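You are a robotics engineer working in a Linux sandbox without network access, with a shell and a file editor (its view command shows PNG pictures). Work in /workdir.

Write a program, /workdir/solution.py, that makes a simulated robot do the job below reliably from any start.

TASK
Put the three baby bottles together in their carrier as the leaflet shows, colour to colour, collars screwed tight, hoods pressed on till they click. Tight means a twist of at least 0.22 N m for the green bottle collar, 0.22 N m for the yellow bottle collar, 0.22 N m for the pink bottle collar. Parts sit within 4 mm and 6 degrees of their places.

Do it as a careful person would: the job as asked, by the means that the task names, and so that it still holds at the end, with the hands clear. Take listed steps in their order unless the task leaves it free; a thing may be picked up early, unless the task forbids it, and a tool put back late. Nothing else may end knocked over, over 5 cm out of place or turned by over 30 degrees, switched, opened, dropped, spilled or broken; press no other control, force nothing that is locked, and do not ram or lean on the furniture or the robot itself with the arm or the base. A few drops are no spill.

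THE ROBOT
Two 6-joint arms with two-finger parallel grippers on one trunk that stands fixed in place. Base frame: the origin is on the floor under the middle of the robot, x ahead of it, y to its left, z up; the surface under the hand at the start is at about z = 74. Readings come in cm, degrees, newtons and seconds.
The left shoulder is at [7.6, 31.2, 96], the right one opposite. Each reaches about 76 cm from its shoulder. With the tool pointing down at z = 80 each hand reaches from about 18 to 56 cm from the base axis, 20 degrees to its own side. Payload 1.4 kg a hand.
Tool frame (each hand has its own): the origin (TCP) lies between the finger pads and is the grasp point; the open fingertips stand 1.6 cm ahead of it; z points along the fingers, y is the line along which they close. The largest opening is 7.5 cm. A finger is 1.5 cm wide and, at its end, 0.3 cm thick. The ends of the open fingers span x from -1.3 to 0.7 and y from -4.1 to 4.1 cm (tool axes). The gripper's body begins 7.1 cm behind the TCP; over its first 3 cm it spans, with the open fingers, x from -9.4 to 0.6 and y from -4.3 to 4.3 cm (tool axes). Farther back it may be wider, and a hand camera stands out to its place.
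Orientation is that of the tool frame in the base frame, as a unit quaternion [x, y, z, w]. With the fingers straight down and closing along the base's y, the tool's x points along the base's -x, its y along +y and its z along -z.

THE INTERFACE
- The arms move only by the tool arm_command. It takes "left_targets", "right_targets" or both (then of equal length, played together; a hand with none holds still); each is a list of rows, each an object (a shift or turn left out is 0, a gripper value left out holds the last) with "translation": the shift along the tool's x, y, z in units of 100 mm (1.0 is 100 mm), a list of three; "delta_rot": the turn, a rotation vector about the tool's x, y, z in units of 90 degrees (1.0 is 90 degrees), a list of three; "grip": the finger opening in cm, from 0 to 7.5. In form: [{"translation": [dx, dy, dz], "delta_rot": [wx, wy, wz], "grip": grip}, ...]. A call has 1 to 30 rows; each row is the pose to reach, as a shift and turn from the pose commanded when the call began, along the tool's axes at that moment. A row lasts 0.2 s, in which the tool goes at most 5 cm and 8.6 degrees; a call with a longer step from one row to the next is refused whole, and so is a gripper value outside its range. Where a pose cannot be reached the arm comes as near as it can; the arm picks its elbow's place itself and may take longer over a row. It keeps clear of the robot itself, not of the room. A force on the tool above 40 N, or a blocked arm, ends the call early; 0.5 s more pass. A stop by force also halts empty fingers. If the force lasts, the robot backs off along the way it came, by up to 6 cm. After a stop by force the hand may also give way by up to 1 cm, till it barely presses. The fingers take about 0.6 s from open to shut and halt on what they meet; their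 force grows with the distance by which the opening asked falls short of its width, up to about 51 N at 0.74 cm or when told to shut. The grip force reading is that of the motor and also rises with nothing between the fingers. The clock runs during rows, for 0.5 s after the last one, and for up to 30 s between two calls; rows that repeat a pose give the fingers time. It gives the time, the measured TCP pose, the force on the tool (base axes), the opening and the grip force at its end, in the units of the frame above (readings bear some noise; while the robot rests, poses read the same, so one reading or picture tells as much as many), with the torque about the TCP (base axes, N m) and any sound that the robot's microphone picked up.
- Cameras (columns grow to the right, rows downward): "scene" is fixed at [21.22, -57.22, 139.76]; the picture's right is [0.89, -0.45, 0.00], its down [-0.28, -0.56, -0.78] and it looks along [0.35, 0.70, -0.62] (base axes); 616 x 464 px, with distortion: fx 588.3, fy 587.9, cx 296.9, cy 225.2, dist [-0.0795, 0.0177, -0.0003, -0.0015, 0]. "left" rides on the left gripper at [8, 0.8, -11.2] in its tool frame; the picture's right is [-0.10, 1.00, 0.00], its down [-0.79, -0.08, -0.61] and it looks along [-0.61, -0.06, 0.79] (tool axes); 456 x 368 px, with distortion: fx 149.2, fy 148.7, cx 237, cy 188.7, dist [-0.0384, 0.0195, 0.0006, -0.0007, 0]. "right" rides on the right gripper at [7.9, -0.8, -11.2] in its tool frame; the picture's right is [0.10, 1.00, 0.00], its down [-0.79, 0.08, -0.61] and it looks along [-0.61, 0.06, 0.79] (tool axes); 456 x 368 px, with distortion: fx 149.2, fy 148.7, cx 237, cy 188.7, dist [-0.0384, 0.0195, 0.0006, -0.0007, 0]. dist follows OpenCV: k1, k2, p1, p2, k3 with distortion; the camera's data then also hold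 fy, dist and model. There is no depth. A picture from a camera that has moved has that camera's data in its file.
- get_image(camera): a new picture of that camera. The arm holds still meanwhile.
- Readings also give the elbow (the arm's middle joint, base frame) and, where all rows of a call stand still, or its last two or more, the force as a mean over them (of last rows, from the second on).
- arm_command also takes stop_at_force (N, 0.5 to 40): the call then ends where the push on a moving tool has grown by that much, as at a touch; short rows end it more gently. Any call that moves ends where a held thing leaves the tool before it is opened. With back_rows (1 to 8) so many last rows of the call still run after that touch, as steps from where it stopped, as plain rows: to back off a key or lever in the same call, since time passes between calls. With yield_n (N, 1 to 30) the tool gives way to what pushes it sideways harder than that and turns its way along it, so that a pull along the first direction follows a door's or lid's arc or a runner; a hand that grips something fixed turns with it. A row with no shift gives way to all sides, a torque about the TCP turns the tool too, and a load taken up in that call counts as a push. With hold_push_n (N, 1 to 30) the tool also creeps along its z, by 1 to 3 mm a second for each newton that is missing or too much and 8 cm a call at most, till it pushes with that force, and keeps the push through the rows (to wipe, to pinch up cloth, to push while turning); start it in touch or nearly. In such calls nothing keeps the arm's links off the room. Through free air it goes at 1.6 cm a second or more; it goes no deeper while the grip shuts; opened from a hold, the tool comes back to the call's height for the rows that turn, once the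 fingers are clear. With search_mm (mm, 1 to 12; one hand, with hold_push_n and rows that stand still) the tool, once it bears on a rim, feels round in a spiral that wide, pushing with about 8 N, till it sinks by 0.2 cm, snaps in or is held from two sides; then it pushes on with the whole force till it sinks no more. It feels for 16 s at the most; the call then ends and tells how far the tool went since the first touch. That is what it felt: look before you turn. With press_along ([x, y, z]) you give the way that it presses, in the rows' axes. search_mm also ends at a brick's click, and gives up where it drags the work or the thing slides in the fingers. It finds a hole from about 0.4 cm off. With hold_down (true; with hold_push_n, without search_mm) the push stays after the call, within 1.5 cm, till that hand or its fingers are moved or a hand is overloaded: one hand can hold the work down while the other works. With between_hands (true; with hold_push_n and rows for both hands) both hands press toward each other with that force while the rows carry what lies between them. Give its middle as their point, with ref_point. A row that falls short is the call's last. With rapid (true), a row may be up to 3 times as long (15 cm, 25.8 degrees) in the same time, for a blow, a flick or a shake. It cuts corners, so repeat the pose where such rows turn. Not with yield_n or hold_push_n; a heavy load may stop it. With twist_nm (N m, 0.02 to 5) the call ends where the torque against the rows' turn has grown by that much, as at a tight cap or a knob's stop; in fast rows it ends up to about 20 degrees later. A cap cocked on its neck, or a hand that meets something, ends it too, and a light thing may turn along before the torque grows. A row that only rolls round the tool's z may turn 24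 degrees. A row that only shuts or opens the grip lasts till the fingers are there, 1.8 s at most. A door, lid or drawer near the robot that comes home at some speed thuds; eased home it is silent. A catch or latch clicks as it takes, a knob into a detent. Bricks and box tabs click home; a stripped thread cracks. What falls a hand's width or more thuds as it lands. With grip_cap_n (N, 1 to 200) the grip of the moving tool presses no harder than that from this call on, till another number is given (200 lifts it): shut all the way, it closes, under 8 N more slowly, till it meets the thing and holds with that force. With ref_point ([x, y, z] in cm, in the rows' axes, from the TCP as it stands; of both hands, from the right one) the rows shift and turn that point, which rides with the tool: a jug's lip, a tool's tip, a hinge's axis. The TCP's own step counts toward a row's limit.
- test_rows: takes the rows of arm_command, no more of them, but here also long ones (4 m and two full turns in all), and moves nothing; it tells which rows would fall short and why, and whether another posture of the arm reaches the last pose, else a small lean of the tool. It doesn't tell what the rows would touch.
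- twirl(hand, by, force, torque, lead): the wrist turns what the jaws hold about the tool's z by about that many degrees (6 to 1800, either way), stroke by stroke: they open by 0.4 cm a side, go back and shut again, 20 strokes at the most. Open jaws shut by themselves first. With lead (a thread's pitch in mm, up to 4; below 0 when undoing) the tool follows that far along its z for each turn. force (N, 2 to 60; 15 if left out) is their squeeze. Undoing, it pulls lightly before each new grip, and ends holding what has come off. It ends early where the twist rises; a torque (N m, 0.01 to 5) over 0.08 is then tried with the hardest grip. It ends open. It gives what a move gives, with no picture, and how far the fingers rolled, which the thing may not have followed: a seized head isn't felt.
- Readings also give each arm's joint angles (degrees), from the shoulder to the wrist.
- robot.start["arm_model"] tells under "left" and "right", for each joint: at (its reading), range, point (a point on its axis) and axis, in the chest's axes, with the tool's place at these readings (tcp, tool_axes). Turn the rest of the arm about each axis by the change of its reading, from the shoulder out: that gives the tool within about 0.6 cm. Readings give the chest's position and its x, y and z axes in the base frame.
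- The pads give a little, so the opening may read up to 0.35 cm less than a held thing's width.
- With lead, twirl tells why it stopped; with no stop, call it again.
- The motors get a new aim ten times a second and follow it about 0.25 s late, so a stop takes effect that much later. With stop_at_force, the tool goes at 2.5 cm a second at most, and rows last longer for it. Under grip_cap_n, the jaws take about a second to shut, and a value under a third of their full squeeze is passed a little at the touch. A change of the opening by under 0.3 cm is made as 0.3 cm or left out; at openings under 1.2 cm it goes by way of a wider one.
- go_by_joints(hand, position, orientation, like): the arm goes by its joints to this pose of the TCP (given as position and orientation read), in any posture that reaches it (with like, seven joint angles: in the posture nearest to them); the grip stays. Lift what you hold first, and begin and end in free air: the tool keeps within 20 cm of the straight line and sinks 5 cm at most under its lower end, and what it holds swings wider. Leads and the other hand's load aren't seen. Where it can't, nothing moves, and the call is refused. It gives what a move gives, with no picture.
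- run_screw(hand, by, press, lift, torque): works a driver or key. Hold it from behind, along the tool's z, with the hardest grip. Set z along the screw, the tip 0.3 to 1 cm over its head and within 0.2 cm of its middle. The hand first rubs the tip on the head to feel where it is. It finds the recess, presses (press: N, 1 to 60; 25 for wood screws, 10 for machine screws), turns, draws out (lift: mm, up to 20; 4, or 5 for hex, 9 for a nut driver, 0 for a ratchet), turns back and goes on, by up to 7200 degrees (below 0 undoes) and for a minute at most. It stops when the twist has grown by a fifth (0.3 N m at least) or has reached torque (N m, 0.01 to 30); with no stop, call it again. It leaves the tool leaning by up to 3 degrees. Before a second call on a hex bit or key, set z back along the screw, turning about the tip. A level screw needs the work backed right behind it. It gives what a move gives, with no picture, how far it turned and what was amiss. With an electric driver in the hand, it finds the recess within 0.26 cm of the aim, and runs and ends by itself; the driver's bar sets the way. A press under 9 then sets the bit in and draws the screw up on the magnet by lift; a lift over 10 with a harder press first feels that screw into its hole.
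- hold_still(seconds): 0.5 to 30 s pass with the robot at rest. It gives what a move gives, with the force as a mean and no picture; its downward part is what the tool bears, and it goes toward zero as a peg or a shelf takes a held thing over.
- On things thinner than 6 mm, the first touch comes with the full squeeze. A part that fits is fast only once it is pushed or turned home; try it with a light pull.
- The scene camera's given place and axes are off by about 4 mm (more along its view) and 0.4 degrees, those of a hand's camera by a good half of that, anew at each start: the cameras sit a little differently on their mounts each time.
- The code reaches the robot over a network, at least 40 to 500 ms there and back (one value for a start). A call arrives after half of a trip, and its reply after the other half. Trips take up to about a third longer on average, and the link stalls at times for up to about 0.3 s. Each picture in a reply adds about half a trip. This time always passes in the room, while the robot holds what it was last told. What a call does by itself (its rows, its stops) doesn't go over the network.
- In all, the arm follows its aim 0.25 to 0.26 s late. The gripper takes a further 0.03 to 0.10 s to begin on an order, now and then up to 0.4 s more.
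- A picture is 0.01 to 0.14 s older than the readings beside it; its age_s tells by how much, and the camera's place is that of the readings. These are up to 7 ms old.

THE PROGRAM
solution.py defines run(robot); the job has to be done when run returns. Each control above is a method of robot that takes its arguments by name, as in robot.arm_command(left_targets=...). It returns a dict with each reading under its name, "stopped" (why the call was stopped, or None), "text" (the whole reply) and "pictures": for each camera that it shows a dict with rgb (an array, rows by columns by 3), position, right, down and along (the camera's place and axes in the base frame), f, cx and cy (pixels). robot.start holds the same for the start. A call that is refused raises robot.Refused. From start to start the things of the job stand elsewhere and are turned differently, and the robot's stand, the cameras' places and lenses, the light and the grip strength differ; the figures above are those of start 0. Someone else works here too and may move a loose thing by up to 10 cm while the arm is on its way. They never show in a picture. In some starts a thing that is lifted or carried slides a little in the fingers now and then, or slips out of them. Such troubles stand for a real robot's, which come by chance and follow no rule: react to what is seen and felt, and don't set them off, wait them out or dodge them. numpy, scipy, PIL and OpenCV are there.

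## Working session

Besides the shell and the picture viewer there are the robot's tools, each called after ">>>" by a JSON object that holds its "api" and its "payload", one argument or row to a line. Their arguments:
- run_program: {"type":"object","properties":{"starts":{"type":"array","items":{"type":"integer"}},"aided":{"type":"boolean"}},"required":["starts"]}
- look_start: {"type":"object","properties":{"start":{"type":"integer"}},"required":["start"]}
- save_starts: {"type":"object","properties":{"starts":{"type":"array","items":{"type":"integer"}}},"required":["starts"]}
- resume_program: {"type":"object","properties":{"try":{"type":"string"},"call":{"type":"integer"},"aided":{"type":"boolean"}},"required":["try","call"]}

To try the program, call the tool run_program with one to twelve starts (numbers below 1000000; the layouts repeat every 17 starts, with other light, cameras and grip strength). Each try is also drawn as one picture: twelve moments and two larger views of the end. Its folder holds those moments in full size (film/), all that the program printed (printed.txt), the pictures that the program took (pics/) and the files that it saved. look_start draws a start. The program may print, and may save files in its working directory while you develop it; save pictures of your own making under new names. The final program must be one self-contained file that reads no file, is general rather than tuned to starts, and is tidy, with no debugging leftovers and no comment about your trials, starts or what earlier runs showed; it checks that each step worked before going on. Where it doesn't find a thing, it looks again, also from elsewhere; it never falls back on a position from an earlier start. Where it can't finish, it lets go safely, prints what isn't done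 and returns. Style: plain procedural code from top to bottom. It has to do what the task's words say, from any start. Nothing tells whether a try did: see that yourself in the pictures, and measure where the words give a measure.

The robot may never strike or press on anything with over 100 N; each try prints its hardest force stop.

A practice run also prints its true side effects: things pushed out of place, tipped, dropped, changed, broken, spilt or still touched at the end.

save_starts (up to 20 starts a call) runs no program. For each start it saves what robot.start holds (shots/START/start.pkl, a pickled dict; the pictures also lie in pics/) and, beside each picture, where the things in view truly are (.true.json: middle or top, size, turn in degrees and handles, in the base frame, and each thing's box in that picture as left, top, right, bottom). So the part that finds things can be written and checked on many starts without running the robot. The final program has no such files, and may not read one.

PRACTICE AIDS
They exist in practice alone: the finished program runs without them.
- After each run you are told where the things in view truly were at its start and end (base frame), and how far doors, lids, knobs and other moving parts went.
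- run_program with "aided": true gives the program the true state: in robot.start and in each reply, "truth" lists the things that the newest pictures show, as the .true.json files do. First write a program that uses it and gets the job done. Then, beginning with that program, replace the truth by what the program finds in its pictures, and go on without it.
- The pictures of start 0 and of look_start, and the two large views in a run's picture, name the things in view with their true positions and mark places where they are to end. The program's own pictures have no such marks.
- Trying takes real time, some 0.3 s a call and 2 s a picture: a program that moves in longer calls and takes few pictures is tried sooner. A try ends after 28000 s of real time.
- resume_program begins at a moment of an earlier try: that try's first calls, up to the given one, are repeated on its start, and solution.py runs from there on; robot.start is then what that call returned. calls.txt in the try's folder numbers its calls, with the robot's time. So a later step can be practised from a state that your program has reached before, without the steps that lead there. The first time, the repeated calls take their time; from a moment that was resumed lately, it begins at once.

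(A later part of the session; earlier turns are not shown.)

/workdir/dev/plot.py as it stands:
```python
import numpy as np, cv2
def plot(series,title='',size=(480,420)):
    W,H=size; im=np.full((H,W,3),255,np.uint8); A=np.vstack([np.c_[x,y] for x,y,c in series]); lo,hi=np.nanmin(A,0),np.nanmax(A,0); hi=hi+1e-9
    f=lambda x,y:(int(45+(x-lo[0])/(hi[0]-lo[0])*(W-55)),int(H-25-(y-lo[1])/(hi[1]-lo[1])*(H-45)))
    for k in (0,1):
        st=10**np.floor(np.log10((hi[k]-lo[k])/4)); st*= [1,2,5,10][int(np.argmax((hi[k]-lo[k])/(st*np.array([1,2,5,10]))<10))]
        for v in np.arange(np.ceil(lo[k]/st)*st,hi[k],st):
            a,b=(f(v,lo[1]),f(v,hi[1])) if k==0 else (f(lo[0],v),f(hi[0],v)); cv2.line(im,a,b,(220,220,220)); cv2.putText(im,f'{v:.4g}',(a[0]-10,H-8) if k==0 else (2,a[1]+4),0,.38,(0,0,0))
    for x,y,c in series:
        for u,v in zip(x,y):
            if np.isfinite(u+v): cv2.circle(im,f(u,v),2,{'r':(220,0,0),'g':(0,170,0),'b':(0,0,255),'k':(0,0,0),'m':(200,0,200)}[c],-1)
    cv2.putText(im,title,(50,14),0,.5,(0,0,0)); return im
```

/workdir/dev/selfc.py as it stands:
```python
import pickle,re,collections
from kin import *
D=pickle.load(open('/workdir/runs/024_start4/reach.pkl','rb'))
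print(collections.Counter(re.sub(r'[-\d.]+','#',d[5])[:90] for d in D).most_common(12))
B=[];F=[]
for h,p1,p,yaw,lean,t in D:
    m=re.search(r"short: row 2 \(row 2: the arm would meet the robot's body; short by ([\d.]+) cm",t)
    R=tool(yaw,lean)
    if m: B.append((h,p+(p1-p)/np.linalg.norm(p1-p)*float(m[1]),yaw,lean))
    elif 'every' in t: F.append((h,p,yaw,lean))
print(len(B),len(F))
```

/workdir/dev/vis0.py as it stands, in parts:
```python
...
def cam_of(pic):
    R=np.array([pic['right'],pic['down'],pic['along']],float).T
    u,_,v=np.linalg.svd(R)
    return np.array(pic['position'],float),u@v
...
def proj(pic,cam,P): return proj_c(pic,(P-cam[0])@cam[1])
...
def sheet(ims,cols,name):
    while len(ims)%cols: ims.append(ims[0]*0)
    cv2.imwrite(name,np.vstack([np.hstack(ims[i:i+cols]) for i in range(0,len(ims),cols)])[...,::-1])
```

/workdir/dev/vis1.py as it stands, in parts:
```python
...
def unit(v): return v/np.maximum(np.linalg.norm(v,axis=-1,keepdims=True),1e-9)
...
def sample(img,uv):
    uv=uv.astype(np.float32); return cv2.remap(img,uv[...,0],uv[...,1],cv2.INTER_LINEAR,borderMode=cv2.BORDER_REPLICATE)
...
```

View /workdir/view/c.png

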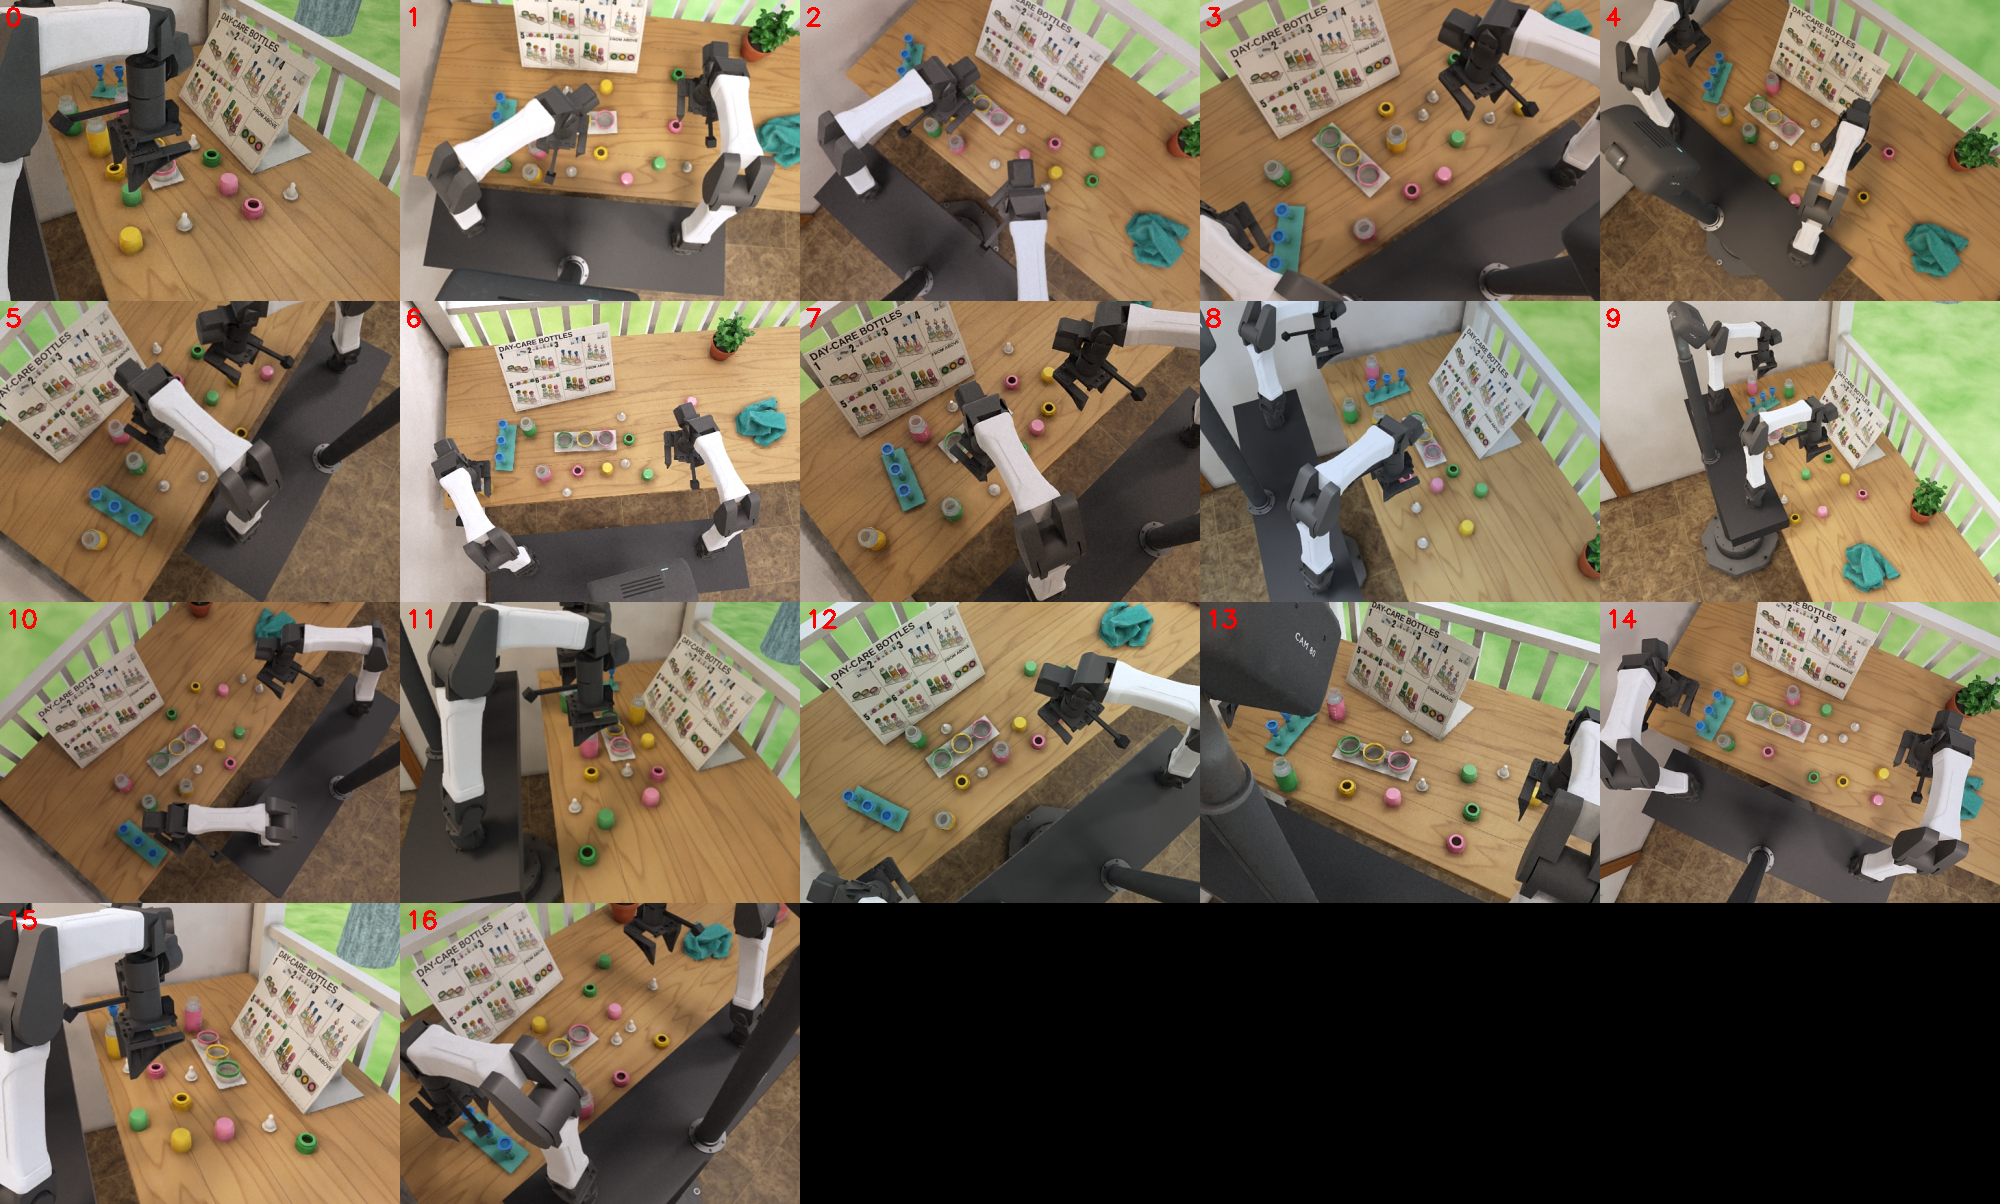

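```bash
cd /workdir; python dev/cal2.py | tail -32; cat dev/selfc2.py | head -30; cat dev/stiff.py | head -30
python - <<'E'
import sys; sys.path.insert(0,'dev')
from vis1 import *
ims=[]
for s,h in ((1,'left'),(1,'right'),(6,'left'),(6,'right')):
    st=pickle.load(open(f'shots/{s}/start.pkl','rb')); p=st['pictures'][h]
    if s==1: print({k:v for k,v in p.items() if k!='rgb'})
    ims.append(cv2.resize(np.uint8(255*(p['rgb'][150:290,120:370]/255.)**.6),None,fx=3.5,fy=3.5,interpolation=cv2.INTER_CUBIC))
sheet(ims,2,'view/a.png')
E
```

```text
(7, 'left') 32 mean [-0.14 -0.11  0.13 -0.01 -2.22  2.59] std [0.16 0.19 0.11 0.64 0.44 0.19]
(7, 'right') 31 mean [-0.26 -0.12 -0.23  0.92 -0.2  -1.08] std [0.11 0.1  0.09 0.26 0.41 0.18]
(11, 'left') 32 mean [-0.14 -0.08 -0.3  -0.23 -1.61  0.53] std [0.13 0.13 0.1  0.28 0.33 0.43]
(11, 'right') 32 mean [-0.16  0.19 -0.12  0.75 -0.79  0.07] std [0.13 0.13 0.09 0.24 0.41 0.45]
(8, 'left') 32 mean [ 0.07  0.36 -0.25  0.87  0.35  0.27] std [0.12 0.12 0.12 0.46 0.28 0.21]
(8, 'right') 32 mean [-0.13  0.06  0.05 -0.35 -1.52  4.54] std [0.21 0.12 0.09 0.19 0.34 0.18]
off                                  [0.11 0.15 0.14 0.32 0.24 0.27]
tool                                 [0.14 0.15 0.1  0.56 0.41 0.27]
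off tool                             [0.1  0.14 0.12 0.31 0.24 0.27]
off tool flex                        [0.09 0.13 0.09 0.3  0.26 0.27]
off tool flex dir                    [0.08 0.13 0.08 0.26 0.23 0.16]
off tool rotonly                     [0.1  0.13 0.09 0.3  0.24 0.27]
off tool rotonly rflex               [0.09 0.12 0.08 0.27 0.21 0.27]
off tool rotonly rflex flex          [0.09 0.12 0.08 0.27 0.21 0.27]
off tool rotonly rflex flex dir      [0.08 0.12 0.07 0.23 0.18 0.16]
[[ 0.4 -2.1  2.5 -0.6  1.   1.2  0.1 -0.2  0.1  0.  -0.2 -1.2  0.7 -1.9  0.4  3.6 -0.1 -0.1 -0.  -0.1 -0.1 -0.1 -0.4 -1.   0.1 -0.  -0.   0.6 -4.3]
 [-0.4 -0.7  0.4 -0.  -1.3  0.1  0.1 -0.2  0.1 -0.   0.1  0.1  0.3 -0.   0.3  1.4 -0.  -0.   0.  -0.1 -0.  -0.1 -0.6  1.5  0.5  0.2 -2.6  0.2 -1.2]
 [ 0.4 -2.  -1.2 -0.8  0.4 -0.2  0.2 -0.1  0.4  0.1  0.2  0.2  0.7  1.8  0.2  2.6 -0.1 -0.1  0.  -0.2 -0.2 -0.4 -1.3  0.8 -0.1 -1.1  0.3 -0.1 -2.6]
 [-0.1 -1.2 -1.8 -0.6 -1.3 -0.3  0.  -0.   0.2 -0.4  0.2 -0.3  0.3  2.3  0.3  1.7 -0.  -0.  -0.  -0.1 -0.2 -0.4 -0.5  2.1  1.2  0.1 -2.6 -0.5 -1.4]
 [-0.3  1.5 -2.2  1.2  0.3 -0.4 -0.1  0.1 -0.1 -0.  -0.1  0.4 -0.1  1.2  0.4 -0.8 -0.1 -0.1 -0.  -0.1 -0.1 -0.1 -0.8 -0.3  0.3  0.5 -1.2  0.   0.1]
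 [ 0.  -3.6  1.1 -1.3 -1.2 -2.3  0.3 -0.2  0.4 -0.1  0.1 -2.3  1.  -0.   0.5  4.2 -0.1 -0.  -0.  -0.1 -0.  -0.  -0.   2.9  2.2 -0.7 -0.8  0.  -4.7]]
off tool base flex dir sin           [0.06 0.06 0.07 0.12 0.17 0.13]
from selfc import *
from scipy.optimize import least_squares
from plot import plot; from vis0 import sheet
np.set_printoptions(precision=1,suppress=True,linewidth=170)
def feats(S):
    o=[]
    for h,p,y,l in S:
        R=tool(y,l); q=ik(h,p,R); pts=chain(h,q)[2]; m=np.array([1,SIDE[h],1])
        o.append((p*m,R*m[:,None]*m[None,:],pts*m,q))
    return [np.array(z) for z in zip(*o)]
fb,ff=feats(B),feats(F)
def box(P,a,z0,z1,b=60):
    d=np.stack([P[...,0]-a,abs(P[...,1])-b,np.maximum(z0-P[...,2],P[...,2]-z1)],-1)
    return np.linalg.norm(np.maximum(d,0),axis=-1)+np.minimum(d.max(-1),0)
def clear(x,f):
    p,R,pts,q=f; T=lambda v:p+R@np.array(v)
    W=pts[:,4]; Fp=pts[:,3]
    sph=[(W,x[3]),(Fp,x[4]),(T([x[5],0,x[6]]),x[7]),(T([x[8],0,x[9]]),x[10]),(p,x[11]),(T([-4.4,3,-9]),x[12]),(T([-4.4,-3,-9]),x[12])]
    d=[box(c,x[0],x[1],x[2])-r for c,r in sph]
    d+=[np.linalg.norm(c-[6,30,x[13]],axis=1)-r-x[14] for c,r in sph]
    return np.array(d)
best=None; rng=np.random.default_rng(0)
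for t in range(30):
    x0=np.array([10,80,98,13,10,8,-11,2,-6,-8,5,3,5,100,5.])+rng.normal(size=15)*2
    s=least_squares(lambda x:np.r_[clear(x,fb).min(0),np.minimum(clear(x,ff).min(0),0),.01*(x-x0)],x0,loss='soft_l1',f_scale=.3)
    if best is None or s.cost<best.cost: best=s; print(s.cost,s.x)
x=best.x; d=clear(x,fb); e=d.min(0); print(np.percentile(e,[1,5,25,50,75,95,99]),np.percentile(clear(x,ff).min(0),[0,1,5])); print(np.bincount(d.argmin(0)))
for i in np.argsort(-e)[:25]: print(round(e[i],1),B[i][0],fb[0][i],round(B[i][2]),round(B[i][3]),'W',fb[2][i,4],'cam',fb[0][i]+fb[1][i]@[8,0,-11.2],fb[3][i])
import sys; sys.path.insert(0,'/workdir/dev')
from vis1 import *
np.set_printoptions(precision=3,suppress=True,linewidth=200)
h='left'; X=[[] for _ in range(6)]
FL=[]
for run in ['015','017','020','022','026','012']:
    L=pickle.load(open(f'runs/{run}_start4/log.pkl','rb')); prev=None; rows=[]
    for l in L[1:]:
        if l['call'][0]=='arm_command' and 'left_targets' in l['call'][1]:
            q=np.delete(l[h+'_joint angles'],2); qc=ik(h,*l['cmd'][h])
            if qc is None: continue
            qm=ik(h,np.array(l[h+'_position']),Rot.from_quat(l[h+'_orientation']).as_matrix())
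            p,R,pts,ax=chain(h,qm); J=np.vstack([np.cross(ax,p-pts).T/100,ax.T]); tau=J.T@np.r_[l[h+'_wrist_force'],l[h+'_torque']]
            cur=(tau,qm-qc)
            if prev is not None and len(l['call'][1]['left_targets'])<4:
                for j in range(6): X[j].append((cur[0][j]-prev[0][j],cur[1][j]-prev[1][j]))
            prev=cur
        elif l['call'][0]=='get_image' and run in('017','020','022','026') and 'left' in l['pictures'] and prev is not None and l['reading']['left_position'][1]>15 and l['reading']['left_position'][2]<94:
            pic=classify(l['pictures']['left']); rd=l['reading']; P=np.array(rd['left_position']); c0=cam_of(pic)
            objs=[o for o in truth_objs(l['truth']) if not o.get('tilt') and o['base'][2]<75]
            dR=Rot.from_rotvec(np.radians([1.8,2.3,-1.7])).as_matrix()
            cam,I=fit_cam(pic,objs,(P+[.5,.1,-.2]+dR@(c0[0]-P),dR@c0[1]),(10,6,4,3,2,2)); dR=cam[1]@c0[1].T
            rows.append((np.r_[cam[0]+dR@(P-c0[0])-P,np.degrees(Rot.from_matrix(dR).as_rotvec())],prev[0],J,rd['left_wrist_force'][2]))
    for a,b in zip(rows,rows[1:]): FL.append((b[0]-a[0],b[2]*np.array([100,100,100,57.3,57.3,57.3])[:,None]/57.3*(b[1]-a[1]),b[3]-a[3]))
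    if run in('022','026'):
        for r in rows[::2]: print(run,r[3],r[0],r[1])
for j in range(6):
    x=np.array(X[j]); k=np.linalg.lstsq(x[:,1:],x[:,0],rcond=None)[0][0]; print(j,'Nm/deg',k,'deg/Nm',1/k,'res',(x[:,0]-k*x[:,1]).std(),x[:,0].std())
W=np.array([1/.05]*3+[1/.15]*3); A=np.vstack([f[1]*W[:,None] for f in FL]); b=np.concatenate([f[0]*W for f in FL]); x=np.linalg.lstsq(A,b,rcond=None)[0]; print('flex deg/Nm',x,np.sqrt(np.diag(np.linalg.inv(A.T@A))),(b-A@x).std(),b.std())
{'position': array([ 18.81,   6.37, 107.22]), 'right': array([ 1.074e-01,  9.942e-01, -7.000e-04]), 'down': array([ 0.7806, -0.0838,  0.6194]), 'along': array([ 0.6158, -0.0671, -0.7851]), 'f': 149.2, 'cx': 237.0, 'cy': 188.7, 'fy': 148.7, 'dist': array([-0.0384,  0.0195,  0.0006, -0.0007,  0.    ]), 'model': 'radial', 'age_s': 0.041}
{'position': array([ 31.97, -30.88, 106.96]), 'right': array([-0.1062,  0.9943,  0.0073]), 'down': array([0.7815, 0.0789, 0.6189]), 'along': array([ 0.6148,  0.0715, -0.7854]), 'f': 149.2, 'cx': 237.0, 'cy': 188.7, 'fy': 148.7, 'dist': array([-0.0384,  0.0195,  0.0006, -0.0007,  0.    ]), 'model': 'radial', 'age_s': 0.036}
```

View /workdir/view/a.png

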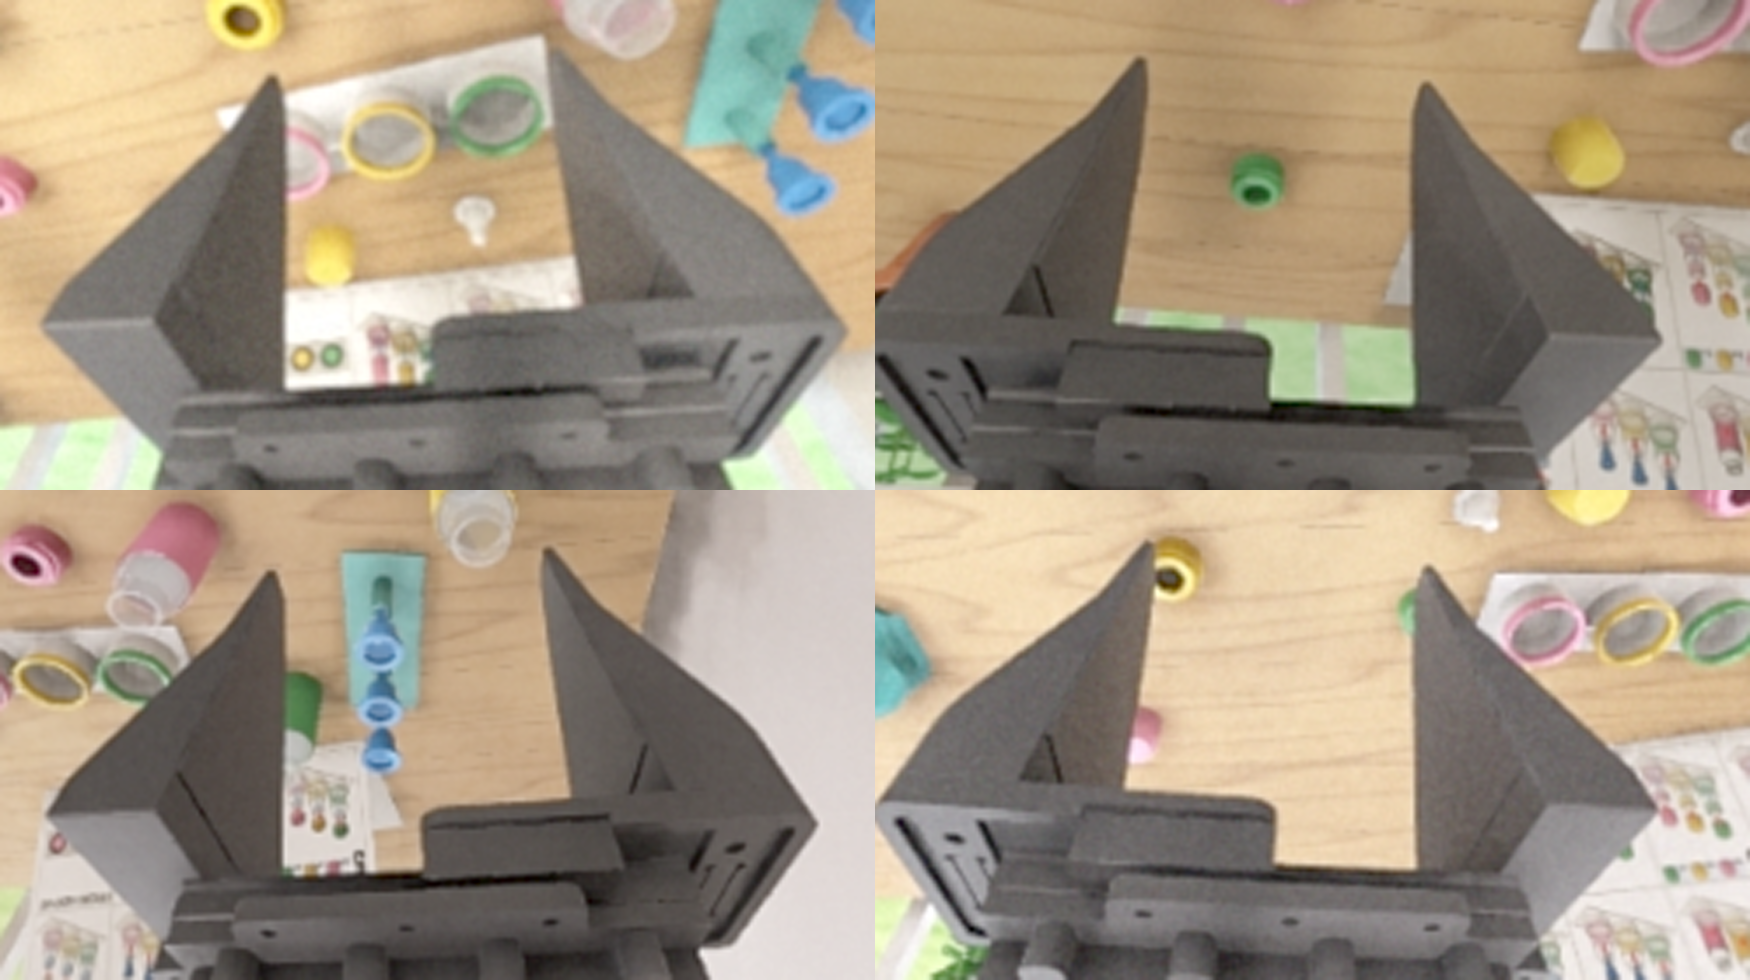

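```bash
cd /workdir; cat > dev/finger.py <<'E'
import sys; sys.path.insert(0,'/workdir/dev')
from vis1 import *
np.set_printoptions(precision=2,suppress=True,linewidth=200)
def unproj(pic,uv):
    K=np.array([[pic['f'],0,pic['cx']],[0,pic['fy'],pic['cy']],[0,0,1]])
    return np.c_[cv2.undistortPoints(uv[:,None].astype(float),K,np.array(pic['dist']))[:,0],np.ones(len(uv))]
zs_in=np.array([1,.5,0,-.5,-1,-1.5,-2,-2.5,-3,-3.5,-4]); zs_out=np.array([1.2,.8,.4,0,-.5,-1,-1.5,-2,-2.5,-3,-3.5,-4,-4.5])
RI=[];RO=[]
for s in range(17):
    st=pickle.load(open(f'shots/{s}/start.pkl','rb'))
    for h in SIDE:
        pic=st['pictures'][h]; p=np.array(st[h+'_position']); R=Rot.from_quat(st[h+'_orientation']).as_matrix(); c,C=cam_of(pic); c=R.T@(c-p); C=R.T@C
        g=pic['rgb'].astype(np.float32).max(-1); 
        for sd in (-1,1):
            def edge(X,N):
                t=np.arange(-7,7.01,.25); uv=proj(pic,(c,C),X); du=unit(proj(pic,(c,C),X+.01*N)-uv)
                S=sample(g,uv[:,None]+t[None,:,None]*du[:,None]); out=[]
                for i,r in enumerate(S):
                    lo=np.median(r[:8]); k=np.argmax(r>lo+30)
                    if k<10 or k>len(t)-10: out.append([np.nan]*2); continue
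                    mid=(r[k-8]+r[k+8])/2; j=k-8+np.argmax(r[k-8:]>mid); out.append(uv[i]+du[i]*(t[j]-.25*(r[j]-mid)/(r[j]-r[j-1])))
                return unproj(pic,np.array(out))@C.T
            X=np.c_[np.interp(-zs_in,[-1.6,2,5.5],[-.8,-3.5,-9.5]),0*zs_in+sd*3.75,zs_in]; D=edge(X,np.array([0,-sd,0.]))
            t=((X-c)*unit(D)).sum(1); Q=c+unit(D)*t[:,None]; RI.append(Q[:,1]*sd)
            X=np.c_[0*zs_out+.5,sd*(3.75+np.interp(-zs_out,[-1.6,2,5.5],[.3,1.3,2.4])),zs_out]; D=edge(X,np.array([0,sd,0.]))
            Q=c+D*((.5-c[0])/D[:,0])[:,None]; RO.append(Q[:,1:]*[sd,1])
RI=np.array(RI); RO=np.array(RO)
for k in range(4): print(k,np.nanmedian(RI[k::4],0))
print('sd',np.nanstd(RI,0))
for k in range(4): print(k,np.nanmedian(RO[k::4],0).T)
print(np.nanmedian(RO,0).T,np.nanstd(RO,0).T)
E
python dev/finger.py
```

```text
0 [3.88 3.85 3.85 3.84 3.85 3.86 3.86 3.98 4.08 4.09  nan]
1 [3.8  3.79 3.79 3.82 3.8  3.83 3.86 3.93 4.06  nan  nan]
2 [3.83 3.85 3.85 3.86 3.87 3.89 3.91 3.98 3.85  nan 4.07]
3 [3.8  3.79 3.8  3.8  3.81 3.83 3.81 3.94 4.03 4.06  nan]
sd [0.14 0.14 0.14 0.15 0.14 0.14 0.14 0.12 0.15 0.36 0.  ]
0 [[ 4.43  4.25  4.32  4.42  4.56  4.62  4.86  4.98  5.2   5.37  5.64  5.8   5.9 ]
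 [ 1.2   0.8   0.4   0.   -0.5  -1.   -1.5  -2.   -2.5  -3.   -3.5  -4.   -4.5 ]]
1 [[ 4.02  4.18  4.29  4.37  4.46  4.57  4.87  4.88  5.11  5.31  5.51  5.71  5.92]
 [ 1.2   0.8   0.4   0.   -0.5  -1.   -1.5  -2.   -2.5  -3.   -3.5  -4.   -4.5 ]]
2 [[ 3.98  4.21  4.32  4.43  4.51  4.63  4.75  4.96  5.17  5.36  5.57  5.77  5.97]
 [ 1.2   0.8   0.4   0.   -0.5  -1.   -1.5  -2.   -2.5  -3.   -3.5  -4.   -4.5 ]]
3 [[ 4.31  4.18  4.29  4.37  4.43  4.54  4.77  4.94  5.2   5.34  5.55  5.78  5.97]
 [ 1.2   0.8   0.4   0.   -0.5  -1.   -1.5  -2.   -2.5  -3.   -3.5  -4.   -4.5 ]]
[[ 4.11  4.19  4.29  4.38  4.5   4.6   4.81  4.94  5.2   5.34  5.57  5.77  5.96]
 [ 1.2   0.8   0.4   0.   -0.5  -1.   -1.5  -2.   -2.5  -3.   -3.5  -4.   -4.5 ]] [[0.24 0.17 0.17 0.17 0.17 0.18 0.19 0.19 0.19 0.18 0.18 0.16 0.14]
 [0.   0.   0.   0.   0.   0.   0.   0.   0.   0.   0.   0.   0.  ]]/workdir/dev/finger.py:28: RuntimeWarning: All-NaN slice encountered
  for k in range(4): print(k,np.nanmedian(RI[k::4],0))
```

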